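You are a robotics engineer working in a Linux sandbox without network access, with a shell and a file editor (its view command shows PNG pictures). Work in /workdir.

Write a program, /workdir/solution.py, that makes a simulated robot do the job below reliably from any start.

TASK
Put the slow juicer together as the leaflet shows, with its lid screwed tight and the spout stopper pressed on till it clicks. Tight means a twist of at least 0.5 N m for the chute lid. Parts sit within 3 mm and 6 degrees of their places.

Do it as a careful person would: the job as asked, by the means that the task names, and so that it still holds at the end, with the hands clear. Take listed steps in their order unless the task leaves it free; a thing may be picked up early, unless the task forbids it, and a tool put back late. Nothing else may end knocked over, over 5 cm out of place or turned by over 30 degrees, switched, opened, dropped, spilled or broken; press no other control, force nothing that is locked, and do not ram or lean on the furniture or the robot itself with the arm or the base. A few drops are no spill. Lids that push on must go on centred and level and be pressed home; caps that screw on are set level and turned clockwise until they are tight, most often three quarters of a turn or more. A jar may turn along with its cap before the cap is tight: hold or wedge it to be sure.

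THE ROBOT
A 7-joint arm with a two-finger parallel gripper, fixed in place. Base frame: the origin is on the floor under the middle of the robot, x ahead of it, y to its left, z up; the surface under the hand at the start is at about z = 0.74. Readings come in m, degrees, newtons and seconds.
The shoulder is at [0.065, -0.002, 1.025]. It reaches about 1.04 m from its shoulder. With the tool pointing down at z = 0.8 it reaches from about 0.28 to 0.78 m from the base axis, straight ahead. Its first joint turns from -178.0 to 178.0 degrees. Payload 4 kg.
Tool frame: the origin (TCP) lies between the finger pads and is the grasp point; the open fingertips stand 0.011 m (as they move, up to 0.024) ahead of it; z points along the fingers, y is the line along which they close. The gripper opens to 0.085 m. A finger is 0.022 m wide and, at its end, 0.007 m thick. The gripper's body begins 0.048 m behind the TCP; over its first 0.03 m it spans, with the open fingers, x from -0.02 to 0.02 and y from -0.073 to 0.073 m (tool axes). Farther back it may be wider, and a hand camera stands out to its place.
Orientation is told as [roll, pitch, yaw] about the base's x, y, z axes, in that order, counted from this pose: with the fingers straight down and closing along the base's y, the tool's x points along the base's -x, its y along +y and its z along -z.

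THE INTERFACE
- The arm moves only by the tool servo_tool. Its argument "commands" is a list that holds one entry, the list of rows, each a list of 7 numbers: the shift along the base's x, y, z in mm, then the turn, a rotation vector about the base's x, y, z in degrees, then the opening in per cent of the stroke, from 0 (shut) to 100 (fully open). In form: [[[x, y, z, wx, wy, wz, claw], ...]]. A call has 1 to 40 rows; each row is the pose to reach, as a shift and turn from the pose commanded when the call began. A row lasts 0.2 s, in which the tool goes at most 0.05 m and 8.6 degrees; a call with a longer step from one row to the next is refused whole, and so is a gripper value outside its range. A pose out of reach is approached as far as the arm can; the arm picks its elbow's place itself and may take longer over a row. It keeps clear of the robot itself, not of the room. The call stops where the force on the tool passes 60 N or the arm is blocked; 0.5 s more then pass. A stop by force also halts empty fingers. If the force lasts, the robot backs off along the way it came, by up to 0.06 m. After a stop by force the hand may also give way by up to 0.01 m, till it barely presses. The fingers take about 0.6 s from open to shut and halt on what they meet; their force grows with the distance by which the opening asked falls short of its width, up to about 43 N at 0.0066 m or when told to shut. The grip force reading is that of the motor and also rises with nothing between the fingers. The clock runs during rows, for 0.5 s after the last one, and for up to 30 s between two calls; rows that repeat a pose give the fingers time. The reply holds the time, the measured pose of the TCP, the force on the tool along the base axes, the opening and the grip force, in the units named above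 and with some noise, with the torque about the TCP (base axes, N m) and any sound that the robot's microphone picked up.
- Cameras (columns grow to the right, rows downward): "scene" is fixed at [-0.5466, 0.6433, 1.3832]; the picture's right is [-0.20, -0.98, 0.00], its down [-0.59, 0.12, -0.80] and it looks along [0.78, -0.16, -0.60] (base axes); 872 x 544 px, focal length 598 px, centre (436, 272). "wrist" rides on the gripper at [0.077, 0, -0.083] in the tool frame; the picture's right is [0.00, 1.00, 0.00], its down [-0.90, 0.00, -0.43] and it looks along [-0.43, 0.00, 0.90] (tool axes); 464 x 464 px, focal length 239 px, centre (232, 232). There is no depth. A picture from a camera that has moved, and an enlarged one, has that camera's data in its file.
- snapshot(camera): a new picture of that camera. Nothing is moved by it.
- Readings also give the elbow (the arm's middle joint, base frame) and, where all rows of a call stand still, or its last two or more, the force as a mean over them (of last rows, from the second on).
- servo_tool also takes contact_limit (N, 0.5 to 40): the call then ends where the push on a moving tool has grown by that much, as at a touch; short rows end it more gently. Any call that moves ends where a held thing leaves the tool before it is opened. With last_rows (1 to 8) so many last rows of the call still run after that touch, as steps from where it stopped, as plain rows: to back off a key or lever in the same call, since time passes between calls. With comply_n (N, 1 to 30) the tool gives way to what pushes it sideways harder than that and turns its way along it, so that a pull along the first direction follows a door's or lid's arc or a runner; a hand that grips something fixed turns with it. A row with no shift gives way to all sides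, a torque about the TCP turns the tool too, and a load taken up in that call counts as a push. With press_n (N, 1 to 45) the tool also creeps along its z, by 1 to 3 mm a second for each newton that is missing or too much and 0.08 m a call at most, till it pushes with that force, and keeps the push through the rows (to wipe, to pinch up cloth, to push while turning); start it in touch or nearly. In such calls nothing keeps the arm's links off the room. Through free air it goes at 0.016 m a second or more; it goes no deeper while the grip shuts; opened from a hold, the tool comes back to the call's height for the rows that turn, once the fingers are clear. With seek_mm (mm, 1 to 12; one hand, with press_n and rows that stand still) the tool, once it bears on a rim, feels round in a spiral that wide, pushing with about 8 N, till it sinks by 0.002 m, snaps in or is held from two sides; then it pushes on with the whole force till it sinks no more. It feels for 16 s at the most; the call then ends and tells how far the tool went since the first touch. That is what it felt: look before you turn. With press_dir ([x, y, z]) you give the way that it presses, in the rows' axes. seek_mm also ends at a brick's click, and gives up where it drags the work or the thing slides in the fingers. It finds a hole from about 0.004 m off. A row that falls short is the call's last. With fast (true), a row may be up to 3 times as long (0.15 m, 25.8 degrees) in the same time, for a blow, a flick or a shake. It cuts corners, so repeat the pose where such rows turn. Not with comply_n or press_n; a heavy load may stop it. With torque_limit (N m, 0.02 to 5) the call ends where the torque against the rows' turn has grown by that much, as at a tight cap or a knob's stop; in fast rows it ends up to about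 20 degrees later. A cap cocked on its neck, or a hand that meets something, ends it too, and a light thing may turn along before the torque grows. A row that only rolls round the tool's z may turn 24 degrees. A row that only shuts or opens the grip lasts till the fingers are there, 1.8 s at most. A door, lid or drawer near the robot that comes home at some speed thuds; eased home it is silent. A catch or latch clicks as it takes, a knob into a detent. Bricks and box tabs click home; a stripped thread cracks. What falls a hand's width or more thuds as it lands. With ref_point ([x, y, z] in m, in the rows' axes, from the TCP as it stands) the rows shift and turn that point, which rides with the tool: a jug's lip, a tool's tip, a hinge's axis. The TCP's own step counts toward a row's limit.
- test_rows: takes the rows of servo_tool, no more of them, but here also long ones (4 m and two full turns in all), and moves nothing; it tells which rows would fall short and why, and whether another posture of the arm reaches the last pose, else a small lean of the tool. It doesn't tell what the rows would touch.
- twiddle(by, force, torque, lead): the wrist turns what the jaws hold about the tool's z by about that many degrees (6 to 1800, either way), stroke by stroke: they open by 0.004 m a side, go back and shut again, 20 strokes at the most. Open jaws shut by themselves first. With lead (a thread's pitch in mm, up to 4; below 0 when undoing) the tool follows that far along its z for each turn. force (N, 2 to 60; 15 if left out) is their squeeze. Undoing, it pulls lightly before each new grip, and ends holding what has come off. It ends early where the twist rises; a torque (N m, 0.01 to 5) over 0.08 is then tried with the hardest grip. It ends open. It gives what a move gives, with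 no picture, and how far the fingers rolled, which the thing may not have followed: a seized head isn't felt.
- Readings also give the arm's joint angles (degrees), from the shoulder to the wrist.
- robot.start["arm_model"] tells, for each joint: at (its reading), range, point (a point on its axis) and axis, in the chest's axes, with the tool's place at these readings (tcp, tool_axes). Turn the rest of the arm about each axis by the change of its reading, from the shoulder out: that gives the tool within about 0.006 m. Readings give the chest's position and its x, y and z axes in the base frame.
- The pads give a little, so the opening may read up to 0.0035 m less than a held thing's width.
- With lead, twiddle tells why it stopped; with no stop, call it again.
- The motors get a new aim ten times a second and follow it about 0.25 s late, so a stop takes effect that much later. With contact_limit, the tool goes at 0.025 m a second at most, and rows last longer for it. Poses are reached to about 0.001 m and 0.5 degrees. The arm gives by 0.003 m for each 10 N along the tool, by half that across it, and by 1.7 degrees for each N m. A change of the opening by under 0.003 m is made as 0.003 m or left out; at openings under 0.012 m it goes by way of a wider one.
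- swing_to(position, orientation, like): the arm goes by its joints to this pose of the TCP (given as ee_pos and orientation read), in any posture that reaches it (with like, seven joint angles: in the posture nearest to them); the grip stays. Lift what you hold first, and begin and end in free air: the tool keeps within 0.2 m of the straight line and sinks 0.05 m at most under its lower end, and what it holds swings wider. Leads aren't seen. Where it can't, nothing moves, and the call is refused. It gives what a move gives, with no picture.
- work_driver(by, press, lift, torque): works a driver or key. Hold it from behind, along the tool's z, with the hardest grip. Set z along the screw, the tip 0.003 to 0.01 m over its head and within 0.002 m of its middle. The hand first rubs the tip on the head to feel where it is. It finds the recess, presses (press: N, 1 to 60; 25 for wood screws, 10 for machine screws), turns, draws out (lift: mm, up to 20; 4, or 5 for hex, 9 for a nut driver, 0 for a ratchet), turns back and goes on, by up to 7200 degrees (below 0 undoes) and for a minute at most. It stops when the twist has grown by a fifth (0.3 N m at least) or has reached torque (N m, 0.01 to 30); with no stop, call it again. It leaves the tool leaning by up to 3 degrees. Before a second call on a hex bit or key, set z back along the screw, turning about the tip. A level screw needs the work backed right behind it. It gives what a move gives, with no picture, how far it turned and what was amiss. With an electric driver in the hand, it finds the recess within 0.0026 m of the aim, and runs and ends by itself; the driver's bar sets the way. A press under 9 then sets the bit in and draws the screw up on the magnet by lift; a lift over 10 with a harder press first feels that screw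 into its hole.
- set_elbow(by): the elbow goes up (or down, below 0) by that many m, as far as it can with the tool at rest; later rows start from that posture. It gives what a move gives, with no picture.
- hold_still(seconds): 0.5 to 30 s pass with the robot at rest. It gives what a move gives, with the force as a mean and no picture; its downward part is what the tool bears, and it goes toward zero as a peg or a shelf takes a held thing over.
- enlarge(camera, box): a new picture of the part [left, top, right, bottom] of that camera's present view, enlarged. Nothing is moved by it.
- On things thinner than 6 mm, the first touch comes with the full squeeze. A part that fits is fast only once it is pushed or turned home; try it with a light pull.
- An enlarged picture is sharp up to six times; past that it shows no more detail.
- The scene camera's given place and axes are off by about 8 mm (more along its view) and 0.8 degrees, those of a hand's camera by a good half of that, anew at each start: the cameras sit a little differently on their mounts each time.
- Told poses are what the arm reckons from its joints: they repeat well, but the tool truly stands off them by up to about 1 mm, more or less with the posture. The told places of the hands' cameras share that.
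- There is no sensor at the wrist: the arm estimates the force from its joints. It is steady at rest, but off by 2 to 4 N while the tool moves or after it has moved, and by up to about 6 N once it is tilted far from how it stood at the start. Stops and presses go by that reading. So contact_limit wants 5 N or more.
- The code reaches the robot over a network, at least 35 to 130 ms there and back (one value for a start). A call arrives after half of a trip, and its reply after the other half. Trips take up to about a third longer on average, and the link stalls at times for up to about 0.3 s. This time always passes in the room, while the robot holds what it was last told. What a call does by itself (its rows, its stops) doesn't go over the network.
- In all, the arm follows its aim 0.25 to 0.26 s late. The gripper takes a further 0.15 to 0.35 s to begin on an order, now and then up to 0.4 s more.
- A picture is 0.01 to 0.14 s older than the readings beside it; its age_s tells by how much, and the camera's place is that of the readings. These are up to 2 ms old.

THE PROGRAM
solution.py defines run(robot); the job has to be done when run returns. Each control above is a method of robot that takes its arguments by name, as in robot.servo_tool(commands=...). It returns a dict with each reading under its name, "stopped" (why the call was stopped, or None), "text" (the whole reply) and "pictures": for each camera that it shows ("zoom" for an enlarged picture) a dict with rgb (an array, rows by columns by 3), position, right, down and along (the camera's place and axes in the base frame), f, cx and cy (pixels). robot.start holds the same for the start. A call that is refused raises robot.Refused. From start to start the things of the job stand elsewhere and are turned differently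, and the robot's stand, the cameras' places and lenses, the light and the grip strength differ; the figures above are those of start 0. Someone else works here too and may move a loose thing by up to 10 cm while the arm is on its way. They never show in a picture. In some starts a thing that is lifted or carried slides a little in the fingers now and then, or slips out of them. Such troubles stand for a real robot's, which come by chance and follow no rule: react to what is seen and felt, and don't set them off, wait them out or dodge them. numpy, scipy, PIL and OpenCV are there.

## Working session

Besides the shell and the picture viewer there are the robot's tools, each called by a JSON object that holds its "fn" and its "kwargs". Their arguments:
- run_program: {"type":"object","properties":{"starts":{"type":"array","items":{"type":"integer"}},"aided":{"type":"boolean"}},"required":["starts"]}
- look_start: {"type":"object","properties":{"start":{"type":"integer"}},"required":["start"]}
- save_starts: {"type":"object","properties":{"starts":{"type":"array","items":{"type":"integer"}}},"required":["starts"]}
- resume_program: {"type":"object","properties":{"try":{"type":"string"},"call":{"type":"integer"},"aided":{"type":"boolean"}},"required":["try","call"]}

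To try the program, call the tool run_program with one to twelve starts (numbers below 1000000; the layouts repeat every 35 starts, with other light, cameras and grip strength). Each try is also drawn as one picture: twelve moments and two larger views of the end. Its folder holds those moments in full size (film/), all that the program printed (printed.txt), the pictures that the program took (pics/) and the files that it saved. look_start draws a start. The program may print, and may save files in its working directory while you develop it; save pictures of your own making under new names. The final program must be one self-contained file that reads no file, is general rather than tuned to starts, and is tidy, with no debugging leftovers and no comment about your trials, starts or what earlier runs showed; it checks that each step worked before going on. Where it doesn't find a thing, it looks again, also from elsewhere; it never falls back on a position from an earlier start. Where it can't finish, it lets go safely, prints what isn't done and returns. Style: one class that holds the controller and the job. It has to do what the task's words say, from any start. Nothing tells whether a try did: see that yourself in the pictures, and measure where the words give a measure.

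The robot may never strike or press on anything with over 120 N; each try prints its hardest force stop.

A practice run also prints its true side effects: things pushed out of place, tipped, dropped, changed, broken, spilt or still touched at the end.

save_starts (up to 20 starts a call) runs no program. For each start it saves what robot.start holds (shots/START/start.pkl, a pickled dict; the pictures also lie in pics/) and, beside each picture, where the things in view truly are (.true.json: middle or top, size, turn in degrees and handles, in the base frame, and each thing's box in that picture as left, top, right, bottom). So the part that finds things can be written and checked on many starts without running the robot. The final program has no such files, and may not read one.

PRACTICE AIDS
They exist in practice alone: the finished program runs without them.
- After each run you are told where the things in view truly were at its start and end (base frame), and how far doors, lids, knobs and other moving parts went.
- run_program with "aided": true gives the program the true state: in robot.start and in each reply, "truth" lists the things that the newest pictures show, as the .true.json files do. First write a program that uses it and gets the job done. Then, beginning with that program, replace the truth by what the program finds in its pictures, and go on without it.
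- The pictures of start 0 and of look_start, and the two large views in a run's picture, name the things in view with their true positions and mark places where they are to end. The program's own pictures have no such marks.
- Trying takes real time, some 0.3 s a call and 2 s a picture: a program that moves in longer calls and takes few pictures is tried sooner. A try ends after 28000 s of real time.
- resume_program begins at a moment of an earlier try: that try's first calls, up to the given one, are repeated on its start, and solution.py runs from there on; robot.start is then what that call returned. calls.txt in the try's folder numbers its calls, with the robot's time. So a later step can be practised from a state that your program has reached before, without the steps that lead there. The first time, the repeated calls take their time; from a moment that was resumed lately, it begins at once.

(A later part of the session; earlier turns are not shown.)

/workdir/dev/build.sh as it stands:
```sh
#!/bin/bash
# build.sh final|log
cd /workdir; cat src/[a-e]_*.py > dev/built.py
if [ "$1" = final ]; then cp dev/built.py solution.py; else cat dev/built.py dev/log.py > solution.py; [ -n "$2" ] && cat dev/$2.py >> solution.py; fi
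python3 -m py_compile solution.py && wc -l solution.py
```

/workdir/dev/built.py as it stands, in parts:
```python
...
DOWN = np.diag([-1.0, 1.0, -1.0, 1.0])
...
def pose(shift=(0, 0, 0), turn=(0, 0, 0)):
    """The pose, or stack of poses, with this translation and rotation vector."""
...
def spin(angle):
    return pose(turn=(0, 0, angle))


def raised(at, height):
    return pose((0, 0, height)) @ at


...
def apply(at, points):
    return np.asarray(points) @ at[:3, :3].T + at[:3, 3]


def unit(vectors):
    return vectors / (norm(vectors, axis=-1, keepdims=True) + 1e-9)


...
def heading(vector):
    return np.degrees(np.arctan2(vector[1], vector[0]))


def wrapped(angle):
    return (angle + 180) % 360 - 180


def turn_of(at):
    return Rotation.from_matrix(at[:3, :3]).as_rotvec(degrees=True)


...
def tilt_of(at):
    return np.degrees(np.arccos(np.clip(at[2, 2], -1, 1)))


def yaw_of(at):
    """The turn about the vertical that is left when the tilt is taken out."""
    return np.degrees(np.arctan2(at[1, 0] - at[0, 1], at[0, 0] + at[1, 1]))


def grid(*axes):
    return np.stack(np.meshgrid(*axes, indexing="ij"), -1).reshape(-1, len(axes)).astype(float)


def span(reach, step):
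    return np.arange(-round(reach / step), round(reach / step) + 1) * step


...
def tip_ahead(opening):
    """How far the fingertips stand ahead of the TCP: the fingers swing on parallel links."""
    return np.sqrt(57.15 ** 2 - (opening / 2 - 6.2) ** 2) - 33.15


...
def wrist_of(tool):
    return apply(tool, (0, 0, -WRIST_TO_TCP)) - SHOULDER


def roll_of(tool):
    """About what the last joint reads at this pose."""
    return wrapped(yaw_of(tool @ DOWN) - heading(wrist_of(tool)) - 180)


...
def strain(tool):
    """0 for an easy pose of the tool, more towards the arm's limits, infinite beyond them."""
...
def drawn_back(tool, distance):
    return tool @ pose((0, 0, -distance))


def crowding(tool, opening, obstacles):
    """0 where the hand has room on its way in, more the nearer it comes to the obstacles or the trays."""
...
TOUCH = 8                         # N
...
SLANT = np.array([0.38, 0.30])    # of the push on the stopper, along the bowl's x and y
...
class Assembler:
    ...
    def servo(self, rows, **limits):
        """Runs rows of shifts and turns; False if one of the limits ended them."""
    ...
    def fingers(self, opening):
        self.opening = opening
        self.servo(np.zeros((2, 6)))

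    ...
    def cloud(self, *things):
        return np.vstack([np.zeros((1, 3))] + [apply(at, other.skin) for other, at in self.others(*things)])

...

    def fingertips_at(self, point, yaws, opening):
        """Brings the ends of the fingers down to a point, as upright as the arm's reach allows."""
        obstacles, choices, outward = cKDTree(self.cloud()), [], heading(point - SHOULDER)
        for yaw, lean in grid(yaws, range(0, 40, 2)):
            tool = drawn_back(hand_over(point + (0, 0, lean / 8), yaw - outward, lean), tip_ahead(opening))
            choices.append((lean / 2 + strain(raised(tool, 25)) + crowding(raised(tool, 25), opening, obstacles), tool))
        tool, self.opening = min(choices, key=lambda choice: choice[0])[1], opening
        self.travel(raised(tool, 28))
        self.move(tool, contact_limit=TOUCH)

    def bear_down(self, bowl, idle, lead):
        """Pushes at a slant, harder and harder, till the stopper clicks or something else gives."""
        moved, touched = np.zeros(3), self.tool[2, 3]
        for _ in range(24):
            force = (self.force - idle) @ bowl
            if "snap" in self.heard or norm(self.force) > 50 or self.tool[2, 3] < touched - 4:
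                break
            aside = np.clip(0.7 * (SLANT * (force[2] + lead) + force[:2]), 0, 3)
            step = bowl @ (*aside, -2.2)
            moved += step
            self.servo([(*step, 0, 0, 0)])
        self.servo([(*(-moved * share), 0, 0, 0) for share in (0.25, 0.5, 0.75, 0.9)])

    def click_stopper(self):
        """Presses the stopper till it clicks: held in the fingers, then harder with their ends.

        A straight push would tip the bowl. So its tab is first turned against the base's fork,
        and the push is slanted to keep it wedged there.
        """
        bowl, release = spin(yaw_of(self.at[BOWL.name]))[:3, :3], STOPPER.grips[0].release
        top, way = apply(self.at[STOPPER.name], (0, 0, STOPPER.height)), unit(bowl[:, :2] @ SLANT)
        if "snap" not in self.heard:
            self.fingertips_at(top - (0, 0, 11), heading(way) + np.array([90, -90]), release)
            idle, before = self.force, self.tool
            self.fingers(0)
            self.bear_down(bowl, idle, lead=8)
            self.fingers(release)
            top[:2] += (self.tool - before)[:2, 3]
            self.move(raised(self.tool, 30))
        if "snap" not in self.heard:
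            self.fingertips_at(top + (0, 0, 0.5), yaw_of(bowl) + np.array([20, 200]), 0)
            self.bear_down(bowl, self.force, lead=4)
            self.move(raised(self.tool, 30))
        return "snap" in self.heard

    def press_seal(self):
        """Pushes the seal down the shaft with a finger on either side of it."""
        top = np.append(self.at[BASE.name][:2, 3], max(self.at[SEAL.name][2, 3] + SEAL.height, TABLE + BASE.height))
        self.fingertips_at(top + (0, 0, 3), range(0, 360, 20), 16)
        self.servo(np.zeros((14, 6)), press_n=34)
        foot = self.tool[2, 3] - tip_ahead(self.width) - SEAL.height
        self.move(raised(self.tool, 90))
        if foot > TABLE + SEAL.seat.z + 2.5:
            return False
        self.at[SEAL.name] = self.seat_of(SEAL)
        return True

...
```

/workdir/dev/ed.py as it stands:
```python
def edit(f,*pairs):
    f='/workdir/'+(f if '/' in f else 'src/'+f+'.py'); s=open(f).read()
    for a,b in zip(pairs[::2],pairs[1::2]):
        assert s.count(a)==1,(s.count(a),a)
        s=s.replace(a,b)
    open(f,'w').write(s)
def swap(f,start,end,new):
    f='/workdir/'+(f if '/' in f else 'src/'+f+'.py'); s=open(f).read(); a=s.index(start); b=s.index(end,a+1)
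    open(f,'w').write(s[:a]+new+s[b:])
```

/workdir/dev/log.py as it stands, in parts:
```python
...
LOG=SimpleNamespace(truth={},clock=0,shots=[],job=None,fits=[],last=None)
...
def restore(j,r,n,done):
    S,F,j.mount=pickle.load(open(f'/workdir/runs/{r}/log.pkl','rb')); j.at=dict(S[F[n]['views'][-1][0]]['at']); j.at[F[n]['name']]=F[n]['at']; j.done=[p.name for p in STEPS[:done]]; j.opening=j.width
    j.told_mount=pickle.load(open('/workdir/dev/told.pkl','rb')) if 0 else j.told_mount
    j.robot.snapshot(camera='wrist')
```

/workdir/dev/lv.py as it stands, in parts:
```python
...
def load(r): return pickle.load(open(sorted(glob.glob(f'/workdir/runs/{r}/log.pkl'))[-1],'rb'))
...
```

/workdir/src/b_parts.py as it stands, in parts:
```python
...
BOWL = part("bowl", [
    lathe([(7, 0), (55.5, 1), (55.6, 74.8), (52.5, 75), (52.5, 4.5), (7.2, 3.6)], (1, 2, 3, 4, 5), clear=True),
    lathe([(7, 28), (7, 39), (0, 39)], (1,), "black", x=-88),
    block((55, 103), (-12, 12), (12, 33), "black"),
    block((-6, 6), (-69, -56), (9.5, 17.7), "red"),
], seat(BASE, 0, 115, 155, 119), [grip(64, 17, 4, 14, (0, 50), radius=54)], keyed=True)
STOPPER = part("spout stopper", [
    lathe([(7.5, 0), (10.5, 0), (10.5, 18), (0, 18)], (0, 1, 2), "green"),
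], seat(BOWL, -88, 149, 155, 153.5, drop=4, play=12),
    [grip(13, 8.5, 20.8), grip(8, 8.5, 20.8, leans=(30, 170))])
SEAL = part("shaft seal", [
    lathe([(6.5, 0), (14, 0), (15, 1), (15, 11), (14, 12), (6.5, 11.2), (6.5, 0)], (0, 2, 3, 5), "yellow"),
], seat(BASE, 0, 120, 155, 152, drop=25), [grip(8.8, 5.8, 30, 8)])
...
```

```bash
cd /workdir; ls runs/037_start149 runs/037_start149/film; cat dev/lv.py; cat dev/press.py | head -60; cat dev/x3.py | head -40
```

```text
runs/037_start149:
calls.txt
film
film.png
log.pkl
pics
printed.txt
solution.py

runs/037_start149/film:
00_0s.png
01_31s.png
02_80s.png
03_107s.png
04_139s.png
05_178s.png
06_238s.png
07_297s.png
08_370s.png
09_466s.png
10_616s.png
11_717s.png
# viewer of log.pkl: lv.py run item...   item: N (fit number) or pN[:name] (picture number)
import pickle,glob,sys,time
exec(compile(''.join(open(f).read() for f in sorted(glob.glob('/workdir/src/[a-e]_*.py'))),'built','exec'))
np.set_printoptions(precision=2,suppress=True,linewidth=200)
P={p.name:p for p in [BASE]+STEPS}
TN={'base':'juicer base','bowl':'juicer bowl','auger':'pressing auger','hopper':'feed hopper','pusher':'fruit pusher'}
def load(r): return pickle.load(open(sorted(glob.glob(f'/workdir/runs/{r}/log.pkl'))[-1],'rb'))
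def V(s,tool=None,camera=None):
    v=SimpleNamespace(image=np.float32(cv2.imdecode(s['png'],1)),f=s['f'],centre=s['centre'],opening=s['opening'],maps={},tool=s['tool'] if tool is None else tool,camera=s['camera'] if camera is None else camera)
    v.free=hand_mask(v); return v
def draw(view,items,text='',sc=1,others=()):
    im=np.uint8(view.image[:,:,::-1]).copy()
    im=cv2.resize(im,None,fx=sc,fy=sc,interpolation=cv2.INTER_CUBIC if sc>1 else cv2.INTER_AREA)
    for p,at in items:
        f=edge_offsets(p,view,at,[o for o in others if o[0] is not p],1.); q=f.trust/(1+(f.offsets/max(.67,2*f.blur))**2)**2
        for uv,k in zip(project(view,f.points),q): cv2.circle(im,tuple(np.int32(np.clip((uv+.5)*sc*16-8,-1e5,1e5))),14,(0,255,0) if k>.4 else (255,0,255),-1,cv2.LINE_AA,4)
    cv2.putText(im,text,(3,14),0,.45,(0,0,0),3); cv2.putText(im,text,(3,14),0,.45,(255,255,0),1); return im
def sheet(ims,cols=4,f='/workdir/tmp/a.png'):
    ims=list(ims); cols=min(cols,len(ims))
    while len(ims)%cols: ims.append(ims[0]*0)
    cv2.imwrite(f,np.vstack([np.hstack(ims[i:i+cols]) for i in range(0,len(ims),cols)]))
if __name__=='__main__':
    ims=[]
    for a in sys.argv[1:]:
        if '_' in a: S,F,m=load(a); continue
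        if a[0]=='p' or a[-1]=='+':
            k=int(a[1:]) if a[0]=='p' else F[int(a.rstrip('+'))]['views'][-1][0]+a.count('+'); s=S[k]; it=[(P[n],x) for n,x in s['at'].items()]
            ims.append(draw(V(s),it,f"p{k} {s['who']}",others=it))
        else:
            f=F[int(a)]
            for n,t,c in f['views'][:4]: ims.append(draw(V(S[n],t,c),[(P[f['name']],f['at'])],f"#{a} p{n} {f['who']} {f['name']} {f['q']:.2f}",others=[(P[n],x) for n,x in f['others']]))
    sheet(ims)
from aided import *
def go(robot,mode):
    s=Job.__new__(Job); s.robot=robot; s.truth={}; s.shots=[]; s.read(robot.start); s.opening=0; s.held=None
    s.read(robot.snapshot(camera='scene')); s.snap('a')
    B=s.true(BOWL)[0]
    def log(t):
        print(t,apply(inv(B),s.tool[:3,3]),turn_of(inv(B)@s.tool@inv(T)@B),'F',s.force@B[:3,:3],s.width,s.last.get('heard',''),'bowl',s.truth['juicer bowl']['tilt'],'st',s.truth['spout stopper']['foot_top_z'][0],s.truth['spout stopper']['tilt'])
    c=s.tool[:3,3].copy(); s.fingers(32); s.move(raised(s.tool,45))
    T=min((B@pose((0,0,52+24+3),(0,0,a)) @DOWN for a in ((90,-90) if mode=='C' else (0,180))),key=lambda T:abs(roll_of(T))); T[:2,3]=c[:2]+B[:2,0]*(8 if mode=='C' else -3)
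    s.opening=19 if mode=='C' else 0; s.move(raised(T,25)); s.move(T,contact_limit=8); s.move(T); log('at'); F0=s.force
    def step(d): return s.read(robot.servo_tool(commands=[[[*(B[:3,:3]@d),0,0,0,100*s.opening/STROKE]]]))
    tot=0
    for i in range(26):
        F=(s.force-F0)@B[:3,:3]
        want=max(11,.42*(F[2]+3)) if mode=='C' else .6*(F[2]+3)*(F[2]>2)
        d=np.array([np.clip(.7*(want+F[0]),-3,4),np.clip(.6*F[1],-2,2),0 if mode=='C' and -F[0]<8 else -2.2]); tot=tot+d
        r=step(d); log('.')
        if r.get('heard') or F[2]>42: break
    step(-tot); log('b'); s.move(raised(s.tool,40)); log('e')
_run=run
def job(j):
    restore(j,'026_start2',48,4); j.current='bowl'; self=j
    bowl = spin(yaw_of(self.at[BOWL.name]))[:3, :3]
    def tell(t): print(t,apply(inv(j.at['bowl'])@j.tool,(0,0,tip_ahead(j.width))),j.force@bowl,[(LOG.truth[k]['yaw'],LOG.truth[k]['tilt']) for k in('juicer bowl','spout stopper','juicer base')],apply(inv(j.at['bowl']),1e3*np.array(LOG.truth['spout stopper']['centre'])))
    top = apply(self.at[STOPPER.name], (0, 0, 18)); way=bowl@unit(np.array([.5,.86,0]))
    self.fingertips_over(top-(0,0,17), heading(way) + np.array([90, -90]),opening=33); tell('at')
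    self.fingers(0); tell('shut')
    self.servo([(*(way*i),0,0,0) for i in (3,6,9)],contact_limit=6); tell('pushed')
    t=self.tool; self.move(t); tell('relaxed')
    self.fingers(33); tell('open'); top[:2]=t[:2,3]; self.move(raised(self.tool,30))
    self.fingertips_over(top+bowl[:,0], yaw_of(bowl) + np.array([0, 180])); tell('over')
    idle, moved = self.force, np.zeros(3)
    def click_stopper():
        nonlocal moved
        for _ in range(24):
            force, tips = (self.force - idle) @ bowl, apply(self.tool, (0, 0, tip_ahead(0)))
            if "snap" in self.heard or norm(self.force) > 42 or tips[2] < top[2] - 6: break
            aside = np.clip(0.7 * (np.array([.22,.38]) * (force[2] + 3) + force[:2]), 0, 3)*(force[2]>1.5)
            step = bowl @ (*aside, -2.2)
            moved += step
            self.servo([(*step, 0, 0, 0)])
    click_stopper()
    self.servo([(*(-moved * share), 0, 0, 0) for share in (0.25, 0.5, 0.75, 1)]); tell('end')
    self.move(raised(self.tool, 40))
def run(robot): _run(robot,job)
```

```bash
cd /workdir; dev/py - <<'E'
from ed import *
swap('e_job','    def fingertips_at','    def bear_down','''    def fingertips_at(self, thing, point, opening, best_yaw=None):
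        """Brings both fingertips down level to a point of a part, as upright as the arm's reach allows."""
        obstacles, choices = cKDTree(self.cloud(thing)), []
        for yaw, lean in grid(range(0, 360, 5), span(40, 2)):
            tool = pose(point + (0, 0, abs(lean) / 8), (0, 0, yaw)) @ pose(turn=(0, lean, 0)) @ DOWN
            tool = drawn_back(tool, tip_ahead(opening))
            cost = abs(lean) / 2 + max(strain(tool), strain(raised(tool, 28)))
            if np.isfinite(cost):
                askew = 0 if best_yaw is None else np.sin(np.radians(yaw - best_yaw))
                choices.append((cost + 8 * askew ** 2 + crowding(tool, opening, obstacles) / 4, tool))
        tool, self.opening = min(choices, key=lambda choice: choice[0])[1], opening
        self.travel(raised(tool, 28))
        self.move(tool, contact_limit=TOUCH)

''')
edit('e_job','''        top, way = apply(self.at[STOPPER.name], (0, 0, STOPPER.height)), unit(bowl[:, :2] @ SLANT)''','''        top = apply(self.at[STOPPER.name], (0, 0, STOPPER.height))''',
'self.fingertips_at(top - (0, 0, 11), heading(way) + np.array([90, -90]), release)','self.fingertips_at(STOPPER, top - (0, 0, 11), release, yaw_of(bowl) + heading(SLANT) + 90)',
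'self.fingertips_at(top + (0, 0, 0.5), yaw_of(bowl) + np.array([20, 200]), 0)','self.fingertips_at(STOPPER, top + (0, 0, 0.5), 0, yaw_of(bowl) + 20)',
'self.fingertips_at(top + (0, 0, 3), range(0, 360, 20), 16)','self.fingertips_at(SEAL, top + (0, 0, 3), 16)')
E
cat > dev/t1.py <<'E'
from lv import *
class J(Assembler):
    def __init__(s): pass
    def travel(s,t): pass
    def move(s,t,**k): s.tool=t
for r in range(140,152):
    S,F,m=load(f'037_start{r}'); n=[i for i,f in enumerate(F) if f['name']=='spout stopper' and f['who']=='inspect'][0]
    j=J(); j.at=dict(S[F[n]['views'][-1][0]]['at']); j.at['spout stopper']=F[n]['at']
    top=apply(F[n]['at'],(0,0,18)); y=yaw_of(j.at['bowl']); o=[]
    t=time.time()
    for th,p,op,b in((STOPPER,top-(0,0,11),32.8,y+heading(SLANT)+90),(STOPPER,top,0,y+20),(SEAL,apply(j.at['base'],(0,0,163)),16,None)):
        j.fingertips_at(th,p,op,b); o.append(f"lean {tilt_of(j.tool@DOWN):.0f} askew {wrapped(2*(yaw_of(j.tool@DOWN)-(b or 0)))/2:.0f} roll {roll_of(j.tool):.0f} cr {crowding(j.tool,op,cKDTree(j.cloud(th))):.1f} st {norm(wrist_of(j.tool)):.0f}|")
    print(r,*o,'%.1f'%(time.time()-t))
E
dev/py dev/t1.py
```

```text
140 lean 0 askew 6 roll 81 cr 1.8 st 529| lean 0 askew -1 roll -34 cr 0.0 st 533| lean 0 askew 65 roll -6 cr 0.0 st 584| 1.9
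141 lean 0 askew 11 roll -64 cr 1.4 st 572| lean 0 askew -1 roll -4 cr 0.0 st 577| lean 0 askew 60 roll 4 cr 0.0 st 651| 1.7
142 lean 0 askew 6 roll 22 cr 1.4 st 664| lean 0 askew -5 roll 82 cr 0.0 st 667| lean 0 askew 60 roll 5 cr 0.0 st 638| 1.7
143 lean 0 askew 8 roll -73 cr 1.6 st 694| lean 0 askew 1 roll -8 cr 0.0 st 697| lean 0 askew 65 roll 3 cr 0.0 st 624| 1.6
144 lean 0 askew 12 roll -81 cr 1.2 st 529| lean 0 askew 0 roll -21 cr 0.0 st 534| lean 0 askew 55 roll 0 cr 0.0 st 596| 1.8
145 lean 0 askew 10 roll -30 cr 1.2 st 632| lean 0 askew -2 roll 30 cr 0.0 st 636| lean 0 askew 55 roll 2 cr 0.0 st 554| 1.7
146 lean 0 askew 6 roll -47 cr 1.4 st 522| lean 0 askew -1 roll 18 cr 0.0 st 526| lean 0 askew -5 roll -3 cr 0.0 st 444| 1.9
147 lean 0 askew 8 roll -55 cr 1.6 st 713| lean 4 askew 1 roll 10 cr 0.0 st 694| lean 0 askew 60 roll -7 cr 0.0 st 633| 1.5
148 lean 0 askew 8 roll -64 cr 1.6 st 476| lean 0 askew 1 roll 1 cr 0.0 st 481| lean 0 askew 65 roll -0 cr 0.0 st 556| 1.9
149 lean 6 askew 18 roll -33 cr 1.0 st 703| lean 6 askew -4 roll 19 cr 0.0 st 704| lean 0 askew 65 roll 4 cr 0.0 st 650| 1.5
150 lean 0 askew 6 roll -51 cr 1.7 st 635| lean 0 askew -1 roll 14 cr 0.0 st 639| lean 0 askew 45 roll -1 cr 0.0 st 556| 1.9
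151 lean 0 askew 4 roll 75 cr 1.9 st 650| lean 0 askew 2 roll -35 cr 0.0 st 654| lean 0 askew 70 roll 2 cr 0.0 st 613| 1.7
```

```bash
cd /workdir; dev/py - <<'E'
from ed import *
edit('e_job','8 * askew ** 2','20 * askew ** 2')
E
cat > dev/x3.py <<'E'
_run=run
def job(j):
    restore(j,'037_start149',47,4); j.current='bowl'; self=j
    bowl = spin(yaw_of(self.at[BOWL.name]))[:3, :3]
    def tell(t): print(t,apply(inv(j.at['bowl'])@j.tool,(0,0,tip_ahead(j.width))),turn_of(inv(j.at['bowl'])@j.tool@inv(T0)@j.at['bowl']),'F',j.force@bowl,[(LOG.truth[k]['yaw'],LOG.truth[k]['tilt']) for k in('juicer bowl','spout stopper','juicer base')])
    top = apply(self.at[STOPPER.name], (0, 0, 18))
    self.fingertips_at(STOPPER, top - (0, 0, 11), 32.8, yaw_of(bowl) + heading(SLANT) + 90); T0=j.tool; tell('at')
    idle=self.force
    self.fingers(0); tell('shut')
    moved=np.zeros(3)
    for i in range(22):
        force = (self.force - idle) @ bowl
        if norm(self.force) > 50: break
        aside = np.clip(0.7 * (SLANT * (force[2] + 8) + force[:2]), 0, 3)
        step = bowl @ (*aside, -2.2); moved+=step
        if i<12: ok=self.servo([(*step, 0, 0, 0)],contact_limit=20)
        else: ok=self.servo(np.zeros((4,6)),press_n=min(45,norm(self.force)+5),press_dir=list(unit(step)))
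        tell(f'{i} {moved@bowl}')
        if not ok: break
    self.move(self.tool)
    self.fingers(33)
def run(robot): _run(robot,job)
E
dev/build.sh log x3
```

```text
1400 solution.py
```

{"fn": "resume_program", "kwargs": {"try": "037_start149", "call": 159, "aided": true}}

```text
start 149: the program ran to its end; ended at 289 s after 25 calls; force stops 0; side effects: none; picture: runs/038_start149/film.png
truly, at the start (base frame, m): juicer base middle [0.354, 0.54, 0.817], turned -116.0 degrees; juice cup middle [0.013, 0.798, 0.786], turned -37.0 degrees; pulp cup middle [-0.047, 0.722, 0.786], turned -37.0 degrees; foam sieve middle [0.081, 0.619, 0.756], turned -37.0 degrees; juicer bowl middle [0.137, 0.834, 0.781], turned -37.0 degrees; shaft seal middle [0.015, 0.668, 0.75], turned -37.0 degrees; wiper cage middle [0.593, 0.272, 0.773], turned -46.0 degrees; strainer basket middle [0.453, 0.332, 0.777], turned -46.0 degrees; pressing auger middle [0.452, 0.227, 0.774], turned -46.0 degrees; feed hopper middle [0.133, 0.7, 0.764], turned -37.0 degrees; fruit pusher middle [0.524, 0.178, 0.792], turned -46.0 degrees; spout stopper middle [0.043, 0.719, 0.753], turned -37.0 degrees; chute lid middle [0.559, 0.416, 0.784], turned -46.0 degrees
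truly, at the end (base frame, m): juicer base middle [0.354, 0.54, 0.817], turned -116.0 degrees; juice cup middle [0.403, 0.637, 0.792], turned -54.0 degrees; pulp cup middle [0.309, 0.442, 0.792], turned -81.0 degrees; foam sieve middle [0.404, 0.637, 0.831], turned -43.0 degrees; juicer bowl middle [0.35, 0.542, 0.893], turned -118.0 degrees; shaft seal middle [0.015, 0.668, 0.75], turned -37.0 degrees; wiper cage middle [0.593, 0.272, 0.773], turned -46.0 degrees; strainer basket middle [0.453, 0.332, 0.777], turned -46.0 degrees; pressing auger middle [0.452, 0.227, 0.774], turned -46.0 degrees; feed hopper middle [0.133, 0.7, 0.764], turned -37.0 degrees; fruit pusher middle [0.524, 0.178, 0.792], turned -46.0 degrees; spout stopper middle [0.397, 0.616, 0.898], turned -103.0 degrees; chute lid middle [0.559, 0.416, 0.784], turned -46.0 degrees; juicer leaflet middle [0.517, 0.829, 0.873], turned -38.0 degrees; juicer tray middle [0.534, 0.312, 0.748], turned -46.0 degrees; juicer bowl tray middle [0.086, 0.762, 0.748], turned -37.0 degrees
```

```bash
cd /workdir; grep -v '^\s*$' runs/038_start149/printed.txt | cut -c1-220
```

```text
at [-88.7  -0.8  42.7] [-0. -0.  0.] F [-0.7 -0.7 -0.3] [(-116.0, 0), (-103.0, 0), (-116.0, 0)]
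shut [-88.7  -0.7  42.2] [-0.  -0.   0.5] F [-0.1 -0.2 -0.6] [(-116.0, 0), (-104.0, 0), (-116.0, 0)]
0 [ 2.4  2.  -2.2] [-87.    1.1  41.9] [-0.   0.1  0.5] F [-2.3 -0.5  1.8] [(-117.0, 0), (-104.0, 0), (-116.0, 0)]
1 [ 4.   4.2 -4.4] [-87.    2.6  41.8] [-0.   0.3  0.2] F [-3.7 -1.7  4.1] [(-118.0, 0), (-104.0, 1), (-116.0, 0)]
2 [ 5.1  6.1 -6.6] [-87.    2.9  41.7] [-0.   0.7  0.3] F [-6.5 -3.   6.8] [(-118.0, 0), (-104.0, 1), (-116.0, 0)]
3 [ 5.1  7.6 -8.8] [-87.    2.9  41.7] [-0.2  0.7  0.3] F [-5.5 -4.   9. ] [(-118.0, 0), (-104.0, 1), (-116.0, 0)]
4 [  6.3   8.9 -11. ] [-87.    3.   41.7] [-0.2  1.1  0.5] F [-7.5 -5.4 10.9] [(-118.0, 0), (-104.0, 1), (-116.0, 0)]
5 [  6.7   9.7 -13.2] [-87.    2.9  41.6] [-0.3  1.1  0.6] F [-6.2 -6.3 13.4] [(-118.0, 0), (-104.0, 1), (-116.0, 0)]
6 [  8.6  10.3 -15.4] [-87.    2.9  41.7] [-0.3  1.5  0.6] F [-9.6 -6.9 14.6] [(-118.0, 0), (-104.0, 2), (-116.0, 0)]
7 [  8.6  10.7 -17.6] [-87.    2.9  41.6] [-0.4  1.6  0.6] F [-8.6 -6.9 16.8] [(-118.0, 0), (-104.0, 2), (-116.0, 0)]
8 [  9.7  11.6 -19.8] [-87.    2.9  41.6] [-0.5  1.8  0.6] F [-8.1 -8.  19.9] [(-118.0, 0), (-104.0, 2), (-116.0, 0)]
9 [ 12.   12.4 -22. ] [-86.9   3.1  41.8] [-0.5  2.4  0.7] F [-13.   -8.7  21.1] [(-118.0, 0), (-104.0, 3), (-116.0, 0)]
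10 [ 12.   13.  -24.2] [-87.    3.1  41.7] [-0.6  2.5  0.8] F [-11.6  -9.5  23.7] [(-118.0, 0), (-104.0, 3), (-116.0, 0)]
11 [ 12.9  13.5 -26.4] [-86.9   3.1  41.5] [-0.6  2.7  0.8] F [-13.3  -9.6  25.1] [(-118.0, 0), (-104.0, 3), (-116.0, 0)]
   heard snap 285.0
12 [ 12.9  14.3 -28.6] [-87.3   2.9  39.3] [-0.7  2.9  0.9] F [-10.3 -11.6  31. ] [(-118.0, 0), (-103.0, 3), (-116.0, 0)]
   STOP stopped in row 4: the arm was blocked; the commanded pose is now the measured one 286.9 [394.2 613.5 918.1] [64.6, 55.7, 8.1, 41.0, -5.2, 76.4, -38.8]
13 [ 15.9  14.9 -30.8] [-87.3   2.6  39.3] [-0.6  4.   1.1] F [-1.7 -1.8  1. ] [(-118.0, 0), (-103.0, 3), (-116.0, 0)]
TRUE cup 0.8/0/0 cup 0.5/0/0 siev 1.0/0/0 bowl 0.6/0/0 stop 0.6/0/0 seal 364.4/-116/0 cage 356.7/-116/0 bask 228.8/-116/0 auge 326.6/-128/0 lid 237.1/-176/0 hopp 512.0/-242/0 push 652.2/-202/0 | BAD shaft seal wiper cage
END 288.9 0 1
```

```bash
cd /workdir; cat > dev/x3.py <<'E'
_run=run
def job(j):
    restore(j,'037_start149',47,4); j.current='bowl'; self=j
    bowl = spin(yaw_of(self.at[BOWL.name]))[:3, :3]
    def tell(t): print(t,apply(inv(j.at['bowl'])@j.tool,(0,0,tip_ahead(j.width))),turn_of(inv(j.at['bowl'])@j.tool@inv(T0)@j.at['bowl']),'F',j.force@bowl,[(LOG.truth[k]['yaw'],LOG.truth[k]['tilt']) for k in('juicer bowl','spout stopper','juicer base')],LOG.last['joint angles'])
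    top = apply(self.at[STOPPER.name], (0, 0, 18))
    self.fingertips_at(STOPPER, top - (0, 0, 11), 32.8, yaw_of(bowl) + heading(SLANT) + 90); T0=j.tool; tell('at')
    idle=self.force
    self.fingers(0); tell('shut')
    for slant,stride in((SLANT,2.2),(SLANT*(.8,.85),2.2)):
      moved=np.zeros(3)
      for i in range(22):
        force = (self.force - idle) @ bowl
        if norm(self.force) > 50: break
        aside = np.clip(0.7 * (slant * (force[2] + 8) + force[:2]), 0, 3)
        step = bowl @ (*aside, -stride); moved+=step
        back=turn_of(T0@inv(self.tool))*.7
        try: self.servo([(*step, *back)])
        except InterruptedError: print(LOG.last['text']); break
        finally: tell(f'{i} {moved@bowl}')
      else: break
    self.fingers(33)
def run(robot): _run(robot,job)
E
dev/build.sh log x3
```

```text
1401 solution.py
```

{"fn": "resume_program", "kwargs": {"try": "037_start149", "call": 159, "aided": true}}

```text
start 149: the program ran to its end; ended at 303 s after 43 calls; force stops 0; side effects: none; picture: runs/039_start149/film.png
truly, at the start (base frame, m): juicer base middle [0.354, 0.54, 0.817], turned -116.0 degrees; juice cup middle [0.013, 0.798, 0.786], turned -37.0 degrees; pulp cup middle [-0.047, 0.722, 0.786], turned -37.0 degrees; foam sieve middle [0.081, 0.619, 0.756], turned -37.0 degrees; juicer bowl middle [0.137, 0.834, 0.781], turned -37.0 degrees; shaft seal middle [0.015, 0.668, 0.75], turned -37.0 degrees; wiper cage middle [0.593, 0.272, 0.773], turned -46.0 degrees; strainer basket middle [0.453, 0.332, 0.777], turned -46.0 degrees; pressing auger middle [0.452, 0.227, 0.774], turned -46.0 degrees; feed hopper middle [0.133, 0.7, 0.764], turned -37.0 degrees; fruit pusher middle [0.524, 0.178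, 0.792], turned -46.0 degrees; spout stopper middle [0.043, 0.719, 0.753], turned -37.0 degrees; chute lid middle [0.559, 0.416, 0.784], turned -46.0 degrees
truly, at the end (base frame, m): juicer base middle [0.354, 0.54, 0.817], turned -116.0 degrees; juice cup middle [0.404, 0.637, 0.792], turned -54.0 degrees; pulp cup middle [0.309, 0.442, 0.792], turned -81.0 degrees; foam sieve middle [0.404, 0.637, 0.831], turned -43.0 degrees; juicer bowl middle [0.35, 0.542, 0.893], turned -118.0 degrees; shaft seal middle [0.015, 0.668, 0.75], turned -37.0 degrees; wiper cage middle [0.593, 0.272, 0.773], turned -46.0 degrees; strainer basket middle [0.453, 0.332, 0.777], turned -46.0 degrees; pressing auger middle [0.452, 0.227, 0.774], turned -46.0 degrees; feed hopper middle [0.133, 0.7, 0.764], turned -37.0 degrees; fruit pusher middle [0.524, 0.178, 0.792], turned -46.0 degrees; spout stopper middle [0.397, 0.616, 0.898], turned -103.0 degrees; chute lid middle [0.559, 0.416, 0.784], turned -46.0 degrees; juicer leaflet middle [0.517, 0.829, 0.873], turned -38.0 degrees; juicer tray middle [0.534, 0.312, 0.748], turned -46.0 degrees; juicer bowl tray middle [0.086, 0.762, 0.748], turned -37.0 degrees
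```

```bash
cd /workdir; grep -v '^\s*$' runs/039_start149/printed.txt | cut -c1-420
```

```text
at [-88.4  -1.2  42.9] [ 0.  0. -0.] F [-0.9 -0.8 -0.2] [(-116.0, 0), (-103.0, 0), (-116.0, 0)] [64.9, 61.5, 9.1, 27.7, -5.2, 87.9, -40.8]
shut [-88.7  -0.3  42.5] [ 0.   0.  -0.1] F [-0.9 -0.4 -0.2] [(-116.0, 0), (-103.0, 0), (-116.0, 0)] [64.8, 61.6, 9.1, 27.5, -5.2, 88.0, -40.7]
0 [ 2.1  1.9 -2.2] [-87.1   0.4  42.2] [-0.1  0.1  0. ] F [-2.5 -1.1  2. ] [(-116.0, 0), (-103.0, 0), (-116.0, 0)] [64.8, 60.9, 9.1, 29.0, -5.2, 87.1, -40.5]
1 [ 3.7  3.8 -4.4] [-87.1   1.3  42.2] [-0.2  0.6  0. ] F [-5.2 -2.3  4.5] [(-117.0, 0), (-103.0, 1), (-116.0, 0)] [64.8, 60.2, 9.0, 30.6, -5.1, 85.7, -40.3]
2 [ 4.   5.3 -6.6] [-87.2   1.4  42.2] [-0.1  0.4  0.2] F [-4.4 -2.8  6.8] [(-117.0, 0), (-103.0, 0), (-116.0, 0)] [64.8, 60.6, 9.0, 29.7, -5.1, 86.5, -40.2]
3 [ 5.5  7.1 -8.8] [-87.2   2.6  42.2] [-0.1  0.5  0. ] F [-7.  -4.1  8. ] [(-117.0, 0), (-103.0, 1), (-116.0, 0)] [64.7, 60.5, 9.1, 29.9, -5.1, 86.3, -40.3]
4 [  5.5   8.1 -11. ] [-87.3   3.   42.2] [-0.   0.3 -0.3] F [-8.3 -4.4  9.7] [(-118.0, 0), (-104.0, 0), (-116.0, 0)] [64.7, 60.7, 9.1, 29.5, -5.1, 86.6, -40.6]
5 [  5.5   9.3 -13.2] [-87.3   2.9  42.2] [-0.   0.3  0.1] F [-7.  -5.2 12. ] [(-118.0, 0), (-103.0, 0), (-116.0, 0)] [64.6, 60.9, 9.1, 29.1, -5.1, 86.8, -40.2]
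6 [  6.6  10.4 -15.4] [-87.3   3.   42.2] [-0.1  0.1  0.1] F [-7.8 -6.9 14.5] [(-118.0, 0), (-103.0, 0), (-116.0, 0)] [64.6, 61.2, 9.0, 28.4, -5.1, 87.4, -40.2]
7 [  7.8  10.9 -17.6] [-87.3   3.1  42.1] [-0.1  0.5  0.1] F [-10.4  -7.2  16.9] [(-118.0, 0), (-103.0, 1), (-116.0, 0)] [64.6, 60.5, 9.0, 30.0, -5.1, 86.1, -40.1]
8 [  7.8  11.7 -19.8] [-87.3   3.2  42.1] [0.1 0.1 0.3] F [-9.6 -8.1 19.5] [(-118.0, 0), (-103.0, 0), (-116.0, 0)] [64.6, 61.2, 9.0, 28.5, -5.1, 87.3, -40.1]
9 [  9.   12.3 -22. ] [-87.3   3.2  42.1] [-0.   0.3  0.2] F [-10.   -8.2  21.5] [(-118.0, 0), (-103.0, 0), (-116.0, 0)] [64.6, 60.8, 9.0, 29.4, -5.1, 86.6, -40.0]
10 [ 10.5  13.4 -24.2] [-87.3   3.2  42. ] [-0.6  0.4 -0.1] F [-12.4  -9.5  22.7] [(-118.0, 0), (-103.0, 1), (-116.0, 0)] [64.3, 60.6, 8.8, 29.7, -5.4, 86.4, -40.2]
11 [ 10.7  13.8 -26.4] [-87.3   3.2  42. ] [-0.   0.4  0. ] F [-11.1  -9.4  25.3] [(-118.0, 0), (-103.0, 0), (-116.0, 0)] [64.6, 60.7, 9.0, 29.6, -5.1, 86.5, -40.2]
12 [ 12.4  14.7 -28.6] [-87.5   3.3  41.2] [0.1 0.5 0.2] F [-14.9  -9.5  27.1] [(-118.0, 0), (-103.0, 1), (-116.0, 0)] [64.7, 60.5, 9.0, 30.0, -5.0, 86.1, -40.1]
13 [ 12.4  16.  -30.8] [-87.4   3.4  40.2] [-0.4 -0.   0. ] F [-13.3 -11.7  29.2] [(-118.0, 0), (-103.0, 1), (-116.0, 0)] [64.3, 61.3, 8.9, 28.6, -5.3, 87.2, -40.2]
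14 [ 13.7  16.2 -33. ] [-87.3   3.4  40.1] [ 0.1  0.4 -0.1] F [-15.8 -12.3  29.9] [(-118.0, 0), (-103.0, 1), (-116.0, 0)] [64.7, 60.8, 9.1, 29.8, -5.0, 86.3, -40.4]
   heard snap 287.0
15 [ 13.7  16.2 -35.2] [-87.8   3.1  39.3] [ 0.1  0.4 -0.1] F [-16.5 -12.6  31.6] [(-118.0, 0), (-103.0, 1), (-116.0, 0)] [64.7, 60.9, 9.0, 29.7, -5.0, 86.2, -40.4]
   STOP stopped in row 1: the arm was blocked; the commanded pose is now the measured one 288.3 [394.9 615.4 918.5] [64.6, 61.4, 8.9, 28.5, -4.9, 87.3, -40.3]
clock: 288.3
ee_pos: [0.3949, 0.6154, 0.9185]
orientation: [0.1, 4.2, -159.8]
force: [-0.6, 2.0, 1.3]
ft_torque: [0.01, -0.12, -0.17]
grip_width: 0.0204
grasp_force: 38.3
joint angles: [64.6, 61.4, 8.9, 28.5, -4.9, 87.3, -40.3]
elbow: [0.224, 0.3322, 1.226]
joints allow a turn about the tool's z of: [140.0, -220.0]
chest position: [-0.0002, -0.0, 1.0248]
chest axes: [[1.0, 0.0, 0.0], [0.0, 1.0, 0.0], [0.0, 0.0, 1.0]]
stops so far: 1
stopped in row 1: the arm was blocked; the commanded pose is now the measured one
16 [ 13.7  16.3 -37.4] [-87.6   2.8  39.5] [-0.1 -0.1  0.2] F [-1.5 -1.4  1.3] [(-118.0, 0), (-103.0, 0), (-116.0, 0)] [64.6, 61.4, 8.9, 28.5, -4.9, 87.3, -40.3]
0 [ 1.6  1.2 -2.2] [-87.6   2.8  39.5] [-0.1  0.1  0.2] F [-2.1 -2.9  4.1] [(-118.0, 0), (-103.0, 0), (-116.0, 0)] [64.6, 61.1, 8.8, 29.1, -4.9, 86.8, -40.2]
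1 [ 3.3  1.9 -4.4] [-87.6   2.8  39.5] [-0.1  0.4  0. ] F [-5.4 -4.4  5.2] [(-118.0, 0), (-103.0, 0), (-116.0, 0)] [64.6, 60.7, 8.8, 30.0, -4.9, 86.1, -40.3]
2 [ 3.3  1.9 -6.6] [-87.5   2.8  39.5] [-0.1  0.4  0. ] F [-4.3 -4.5  7.8] [(-118.0, 0), (-103.0, 0), (-116.0, 0)] [64.7, 60.6, 8.9, 30.1, -4.9, 85.9, -40.3]
3 [ 4.3  2.2 -8.8] [-87.6   2.8  39.5] [-0.   0.3  0.2] F [-4.8 -4.9  9.3] [(-118.0, 0), (-103.0, 0), (-116.0, 0)] [64.7, 60.8, 8.9, 29.7, -4.9, 86.3, -40.2]
4 [  5.3   2.4 -11. ] [-87.6   2.9  39.5] [0.1 0.4 0. ] F [-6.1 -5.  11.4] [(-118.0, 0), (-103.0, 0), (-116.0, 0)] [64.7, 60.7, 8.9, 29.9, -4.9, 86.1, -40.4]
5 [  5.8   2.9 -13.2] [-87.6   2.9  39.5] [0.1 0.6 0. ] F [-7.4 -5.2 14.2] [(-118.0, 0), (-103.0, 0), (-116.0, 0)] [64.8, 60.4, 8.9, 30.6, -4.8, 85.5, -40.4]
6 [  6.    3.8 -15.4] [-87.6   2.9  39.4] [-0.1  0.4 -0.2] F [-5.3 -6.3 17.2] [(-118.0, 0), (-103.0, 0), (-116.0, 0)] [64.6, 60.8, 8.9, 29.9, -5.0, 86.1, -40.5]
7 [  8.3   4.4 -17.6] [-87.7   2.9  39.4] [0.1 0.4 0.2] F [-10.8  -7.2  17.7] [(-118.0, 0), (-103.0, 0), (-116.0, 0)] [64.7, 60.7, 8.9, 30.1, -4.8, 85.9, -40.2]
8 [  8.3   4.5 -19.8] [-87.6   2.9  39.4] [-0.1  0.4  0.1] F [-9.9 -7.3 19.8] [(-118.0, 0), (-103.0, 0), (-116.0, 0)] [64.6, 60.7, 8.8, 30.0, -4.9, 86.0, -40.3]
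9 [  8.3   4.9 -22. ] [-87.7   2.9  39.4] [-0.1  0.1  0. ] F [-8.9 -7.4 21.5] [(-118.0, 0), (-103.0, 0), (-116.0, 0)] [64.6, 61.2, 8.8, 28.9, -4.9, 86.9, -40.4]
10 [  9.    5.5 -24.2] [-87.6   3.   39.4] [-0.1  0.2  0. ] F [-9.  -8.5 24.9] [(-118.0, 0), (-103.0, 0), (-116.0, 0)] [64.5, 61.0, 8.8, 29.3, -5.0, 86.6, -40.3]
11 [ 10.3   6.  -26.4] [-87.6   3.   39.3] [-0.2  0.4  0. ] F [-10.4  -8.8  26.9] [(-118.0, 0), (-103.0, 0), (-116.0, 0)] [64.5, 60.8, 8.7, 29.9, -5.0, 86.0, -40.2]
12 [ 11.1   6.7 -28.6] [-87.7   3.   39.2] [-0.   0.3  0.1] F [-11.2  -8.9  28.9] [(-118.0, 0), (-103.0, 0), (-116.0, 0)] [64.6, 61.0, 8.8, 29.5, -4.9, 86.4, -40.3]
13 [ 11.8   7.6 -30.8] [-87.7   3.   39.2] [-0.1  0.4  0.1] F [-11.9 -10.1  31.1] [(-118.0, 0), (-103.0, 0), (-116.0, 0)] [64.6, 60.8, 8.8, 29.8, -4.9, 86.1, -40.2]
14 [ 12.4   8.  -33. ] [-87.7   2.9  39.2] [-0.1  0.3 -0.2] F [-12.2 -10.3  33.5] [(-118.0, 0), (-103.0, 0), (-116.0, 0)] [64.5, 60.9, 8.8, 29.5, -5.0, 86.3, -40.5]
   STOP stopped in row 1: the arm was blocked; the commanded pose is now the measured one 301.6 [394.9 615.3 918.3] [64.7, 60.6, 8.7, 30.3, -4.7, 85.7, -40.4]
clock: 301.6
ee_pos: [0.3949, 0.6153, 0.9183]
orientation: [-0.1, 4.7, -160.0]
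force: [-2.6, 1.1, 0.9]
ft_torque: [0.11, -0.29, -0.17]
grip_width: 0.0204
grasp_force: 37.7
joint angles: [64.7, 60.6, 8.7, 30.3, -4.7, 85.7, -40.4]
elbow: [0.2221, 0.329, 1.2311]
joints allow a turn about the tool's z of: [140.0, -220.0]
chest position: [-0.0002, -0.0, 1.0248]
chest axes: [[1.0, -0.0001, 0.0], [0.0001, 1.0, 0.0], [0.0, 0.0, 1.0]]
stops so far: 2
stopped in row 1: the arm was blocked; the commanded pose is now the measured one
15 [ 13.3   8.8 -35.2] [-87.7   3.   39.3] [0.1 0.4 0. ] F [ 0.2 -2.8  0.9] [(-118.0, 0), (-103.0, 0), (-116.0, 0)] [64.7, 60.6, 8.7, 30.3, -4.7, 85.7, -40.4]
TRUE cup 1.2/0/0 cup 0.5/0/0 siev 0.0/0/0 bowl 0.6/0/0 stop 0.6/0/0 seal 364.4/-116/0 cage 356.7/-116/0 bask 228.8/-116/0 auge 326.6/-128/0 lid 237.1/-176/0 hopp 512.0/-242/0 push 652.2/-202/0 | BAD shaft seal wiper cage strainer basket auger chute lid hopper pusher
END 302.8 0 1
```

```bash
cd /workdir; for s in 141 143 150; do grep -A32 "plan spout" runs/037_start$s/printed.txt | grep -E "click|snap" | cut -c1-150; echo; done; grep -h "press_seal" runs/037_*/printed.txt; grep -h -B3 -A3 "STOP" runs/033_start52/printed.txt | cut -c1-200 | tail -20
```

```text
     click [-86.7   1.6  40.9] F [-4.  -1.6  5.4] [0, 0, 0]
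     click [-86.7   1.8  40.8] F [-7.4 -3.6  9.5] [0, 0, 0]
     click [-86.6   1.9  40.8] F [-8.4 -4.3 12.8] [0, 0, 0]
     click [-86.7   2.   40.7] F [-9.7 -4.7 17.5] [0, 0, 0]
     click [-86.6   1.9  40.7] F [-11.4  -6.4  21. ] [0, 0, 0]
     click [-86.6   2.   40.7] F [-13.1  -8.1  24.5] [0, 0, 0]
     click [-86.7   2.1  40.6] F [-14.   -8.5  27.7] [0, 0, 0]
     click [-86.6   2.4  40.5] F [-15.8 -10.2  31.1] [0, 0, 0]
     click [-86.6   2.5  40.5] F [-16.6 -10.6  34.4] [0, 0, 0]
     click [-86.6   2.6  40.3] F [-18.2 -12.1  37.6] [0, 0, 0]
   heard snap 249.1
     click [-87.2   2.3  39.5] F [-18.6 -12.5  39.9] [0, 0, 0]
     click [-87.    1.8  39.7] F [-2.   0.8  3.2] [0, 0, 0]

     click [-85.7   1.1  41.1] F [ 2.3 -3.3  4.1] [0, 0, 0]
     click [-85.    2.2  41.3] F [-2.4 -4.5  4.9] [0, 0, 0]
     click [-85.1   2.9  41.1] F [-1.2 -4.8  7.1] [0, 1, 0]
     click [-85.1   3.3  41. ] F [-3.8 -5.9  9.4] [0, 1, 0]
     click [-85.1   3.5  40.9] F [-4.1 -5.4 11.7] [0, 1, 0]
     click [-85.1   3.7  40.8] F [-5.1 -7.4 15.2] [0, 1, 0]
     click [-85.2   3.9  41. ] F [-7.5 -7.3 16.7] [0, 2, 0]
     click [-85.3   4.   40.9] F [-6.8 -8.5 18.8] [0, 2, 0]
     click [-85.2   3.9  40.9] F [-7.5 -9.4 20.1] [0, 2, 0]
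     click [-85.2   4.   40.8] F [ -8.9 -10.5  22.3] [0, 2, 0]
     click [-85.3   4.2  40.7] F [ -9.3 -11.   24.2] [0, 2, 0]
     click [-85.    4.4  40.5] F [ -8.3 -10.5  26.9] [0, 3, 0]
   heard snap 278.3
     click [-85.7   4.1  39.5] F [-13.1 -13.5  29.4] [0, 3, 0]
     click [-85.9   2.9  39.9] F [ 1.  -2.4  2.6] [0, 0, 0]

     click [-87.2   1.9  40.3] F [-1.2 -1.4  4.1] [0, 0, 0]
     click [-87.    3.5  40.3] F [-4.4 -1.6  5.1] [0, 1, 0]
     click [-87.2   3.9  40.2] F [-2.6 -2.8  8.1] [0, 1, 0]
     click [-87.    4.3  39.9] F [-7.1 -3.2  9.4] [0, 1, 0]
     click [-87.    4.4  39.8] F [-6.7 -4.4 11.9] [0, 1, 0]
     click [-87.    4.5  39.8] F [-6.1 -5.7 14.5] [0, 1, 0]
     click [-87.    4.5  39.7] F [-6.7 -6.1 17.2] [0, 2, 0]
     click [-87.1   4.5  39.6] F [-8.4 -7.5 19.5] [0, 2, 0]
     click [-87.    4.5  39.5] F [-10.8  -7.8  21.3] [0, 2, 0]
     click [-86.8   4.6  39.7] F [-9.8 -8.9 24.1] [0, 2, 0]
   heard snap 253.4
     click [-87.7   4.2  38.8] F [-12.5 -10.2  25.4] [0, 2, 0]
     click [-87.6   3.3  38.9] F [-0.2  1.1  3.2] [0, 0, 0]

     press_seal z155.9 roll 9 F[-1.2 -9.7 33. ] T0.24 [0, 0, 0]
     press_seal z156.9 roll 4 F[-7.2 -8.5 35.1] T0.07 [0, 0, 0]
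     press_seal z155.9 roll 5 F[-5.  -9.1 33.9] T0.23 [0, 0, 0]
     press_seal z156.4 roll -2 F[-6.4 -5.7 34. ] T0.20 [0, 0, 0]
     press_seal z155.8 roll 6 F[-5.7 -6.2 33.9] T0.14 [0, 0, 0]
     press_seal z155.6 roll 7 F[-4.6 -6.1 33.1] T-0.04 [0, 0, 0]
     press_seal z156.1 roll 2 F[-4.9  2.5 33.1] T-0.10 [0, 0, 0]
     press_seal z156.2 roll -7 F[-4.4 -9.5 33.9] T0.23 [0, 0, 0]
     press_seal z155.9 roll -5 F[-3.  -7.4 32.8] T0.27 [0, 0, 0]
     press_seal z155.8 roll -2 F[-5.6 -7.9 33.6] T-0.02 [0, 0, 0]
     press_seal z156.3 roll -6 F[-6.6 -6.9 34.7] T0.21 [0, 0, 0]
     press_seal z156.1 roll -8 F[-3.3 -7.7 33.5] T0.22 [0, 0, 0]
  lowered bowl -0.0 F[0.6 0.7 4.1]
    #57 c173 best_near bowl q0.61 s1.0 e[0.4 0.5 0.2] t0/0 y0
  seated bowl True [0.  0.3 0.7] t0.1 
SPOUT STOPPER 286.3
  plan spout stopper cost 2.5 z13 lean 10 tool 10/10 roll 30/-32 seat True tilt 0 0.1s
    #58 c175 pick spout stopper q0.84 s1.0 e[ 0.4 -0.7 -1.6] t0/0
    #59 c178 pick spout stopper q0.83 s1.0 e[ 0.2 -0.4 -0.6] t0/0
```

```bash
cd /workdir; grep -m1 "inspect spout" runs/037_start141/printed.txt; cat > dev/x3.py <<'E'
_run=run
def job(j):
    r,n=('037_start149',47) if j.tool[1,3]>RY else ('037_start141',N141)
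    restore(j,r,n,4); j.current='bowl'; self=j
    bowl = spin(yaw_of(self.at[BOWL.name]))[:3, :3]
    def tell(t): print(t,apply(inv(j.at['bowl'])@j.tool,(0,0,tip_ahead(j.width))),turn_of(inv(j.at['bowl'])@j.tool@inv(T0)@j.at['bowl']),'F',j.force@bowl,j.twist,[(LOG.truth[k]['yaw'],LOG.truth[k]['tilt']) for k in('juicer bowl','spout stopper','juicer base')])
    top = apply(self.at[STOPPER.name], (0, 0, 18))
    self.fingertips_at(STOPPER, top - (0, 0, 11), 32.8, yaw_of(bowl) + heading(SLANT) + 90); T0=j.tool; tell('at')
    idle=self.force
    self.fingers(0); tell('shut')
    moved=np.zeros(3)
    for i in range(22):
        force = (self.force - idle) @ bowl
        if norm(self.force) > 50 or 'snap' in self.heard: break
        aside = np.clip(0.7 * (SLANT * (force[2] + 8) + force[:2]), 0, 3)
        step = bowl @ (*aside, -2.2); moved+=step
        try: self.servo([(*step, 0,0,w) for w in ((0,6,0,-6,0) if force[2]>12 else (0,))])
        except InterruptedError: moved*=0; break
        finally: tell(f'{i} {moved@bowl}')
    self.servo([(*(-moved * share), 0, 0, 0) for share in (0.25, 0.5, 0.75, 0.9)]); tell('end')
    self.fingers(33)
def run(robot): _run(robot,job)
E
n=$(grep -m1 "inspect spout" runs/037_start141/printed.txt | awk '{print substr($1,2)}'); echo "RY,N141=9999,$n" >> dev/x3.py; dev/build.sh log x3
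```

```text
    #44 c150 inspect spout stopper q0.56 s1.0 e[ 1.  -0.3 -0.5] t1/0
1401 solution.py
```

{"fn": "resume_program", "kwargs": {"try": "037_start141", "call": 150, "aided": true}}

```text
start 141: the program ran to its end; ended at 246 s after 19 calls; force stops 0; side effects: none; picture: runs/040_start141/film.png
truly, at the start (base frame, m): juicer base middle [0.406, 0.508, 0.817], turned 36.0 degrees; juice cup middle [0.103, 0.703, 0.786], turned -42.0 degrees; pulp cup middle [0.036, 0.633, 0.786], turned -42.0 degrees; foam sieve middle [0.154, 0.518, 0.756], turned -42.0 degrees; juicer bowl middle [0.231, 0.727, 0.781], turned -42.0 degrees; shaft seal middle [0.093, 0.573, 0.75], turned -42.0 degrees; wiper cage middle [0.69, 0.181, 0.773], turned -44.0 degrees; strainer basket middle [0.548, 0.235, 0.777], turned -44.0 degrees; pressing auger middle [0.551, 0.131, 0.774], turned -44.0 degrees; feed hopper middle [0.213, 0.594, 0.764], turned -42.0 degrees; fruit pusher middle [0.625, 0.085, 0.792], turned -44.0 degrees; spout stopper middle [0.126, 0.621, 0.753], turned -42.0 degrees; chute lid middle [0.65, 0.324, 0.784], turned -44.0 degrees
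truly, at the end (base frame, m): juicer base middle [0.406, 0.508, 0.817], turned 36.0 degrees; juice cup middle [0.317, 0.448, 0.792], turned -67.0 degrees; pulp cup middle [0.493, 0.572, 0.792], turned -77.0 degrees; foam sieve middle [0.318, 0.448, 0.831], turned -77.0 degrees; juicer bowl middle [0.408, 0.504, 0.893], turned 35.0 degrees; shaft seal middle [0.093, 0.573, 0.75], turned -42.0 degrees; wiper cage middle [0.69, 0.181, 0.773], turned -44.0 degrees; strainer basket middle [0.548, 0.235, 0.777], turned -44.0 degrees; pressing auger middle [0.551, 0.131, 0.774], turned -44.0 degrees; feed hopper middle [0.213, 0.594, 0.764], turned -42.0 degrees; fruit pusher middle [0.625, 0.085, 0.792], turned -44.0 degrees; spout stopper middle [0.333, 0.459, 0.898], turned -96.0 degrees; chute lid middle [0.65, 0.324, 0.784], turned -44.0 degrees; juicer bowl tray middle [0.172, 0.66, 0.748], turned -42.0 degrees; juicer tray middle [0.63, 0.219, 0.748], turned -44.0 degrees; juicer leaflet middle [0.707, 0.701, 0.873], turned -24.0 degrees
```

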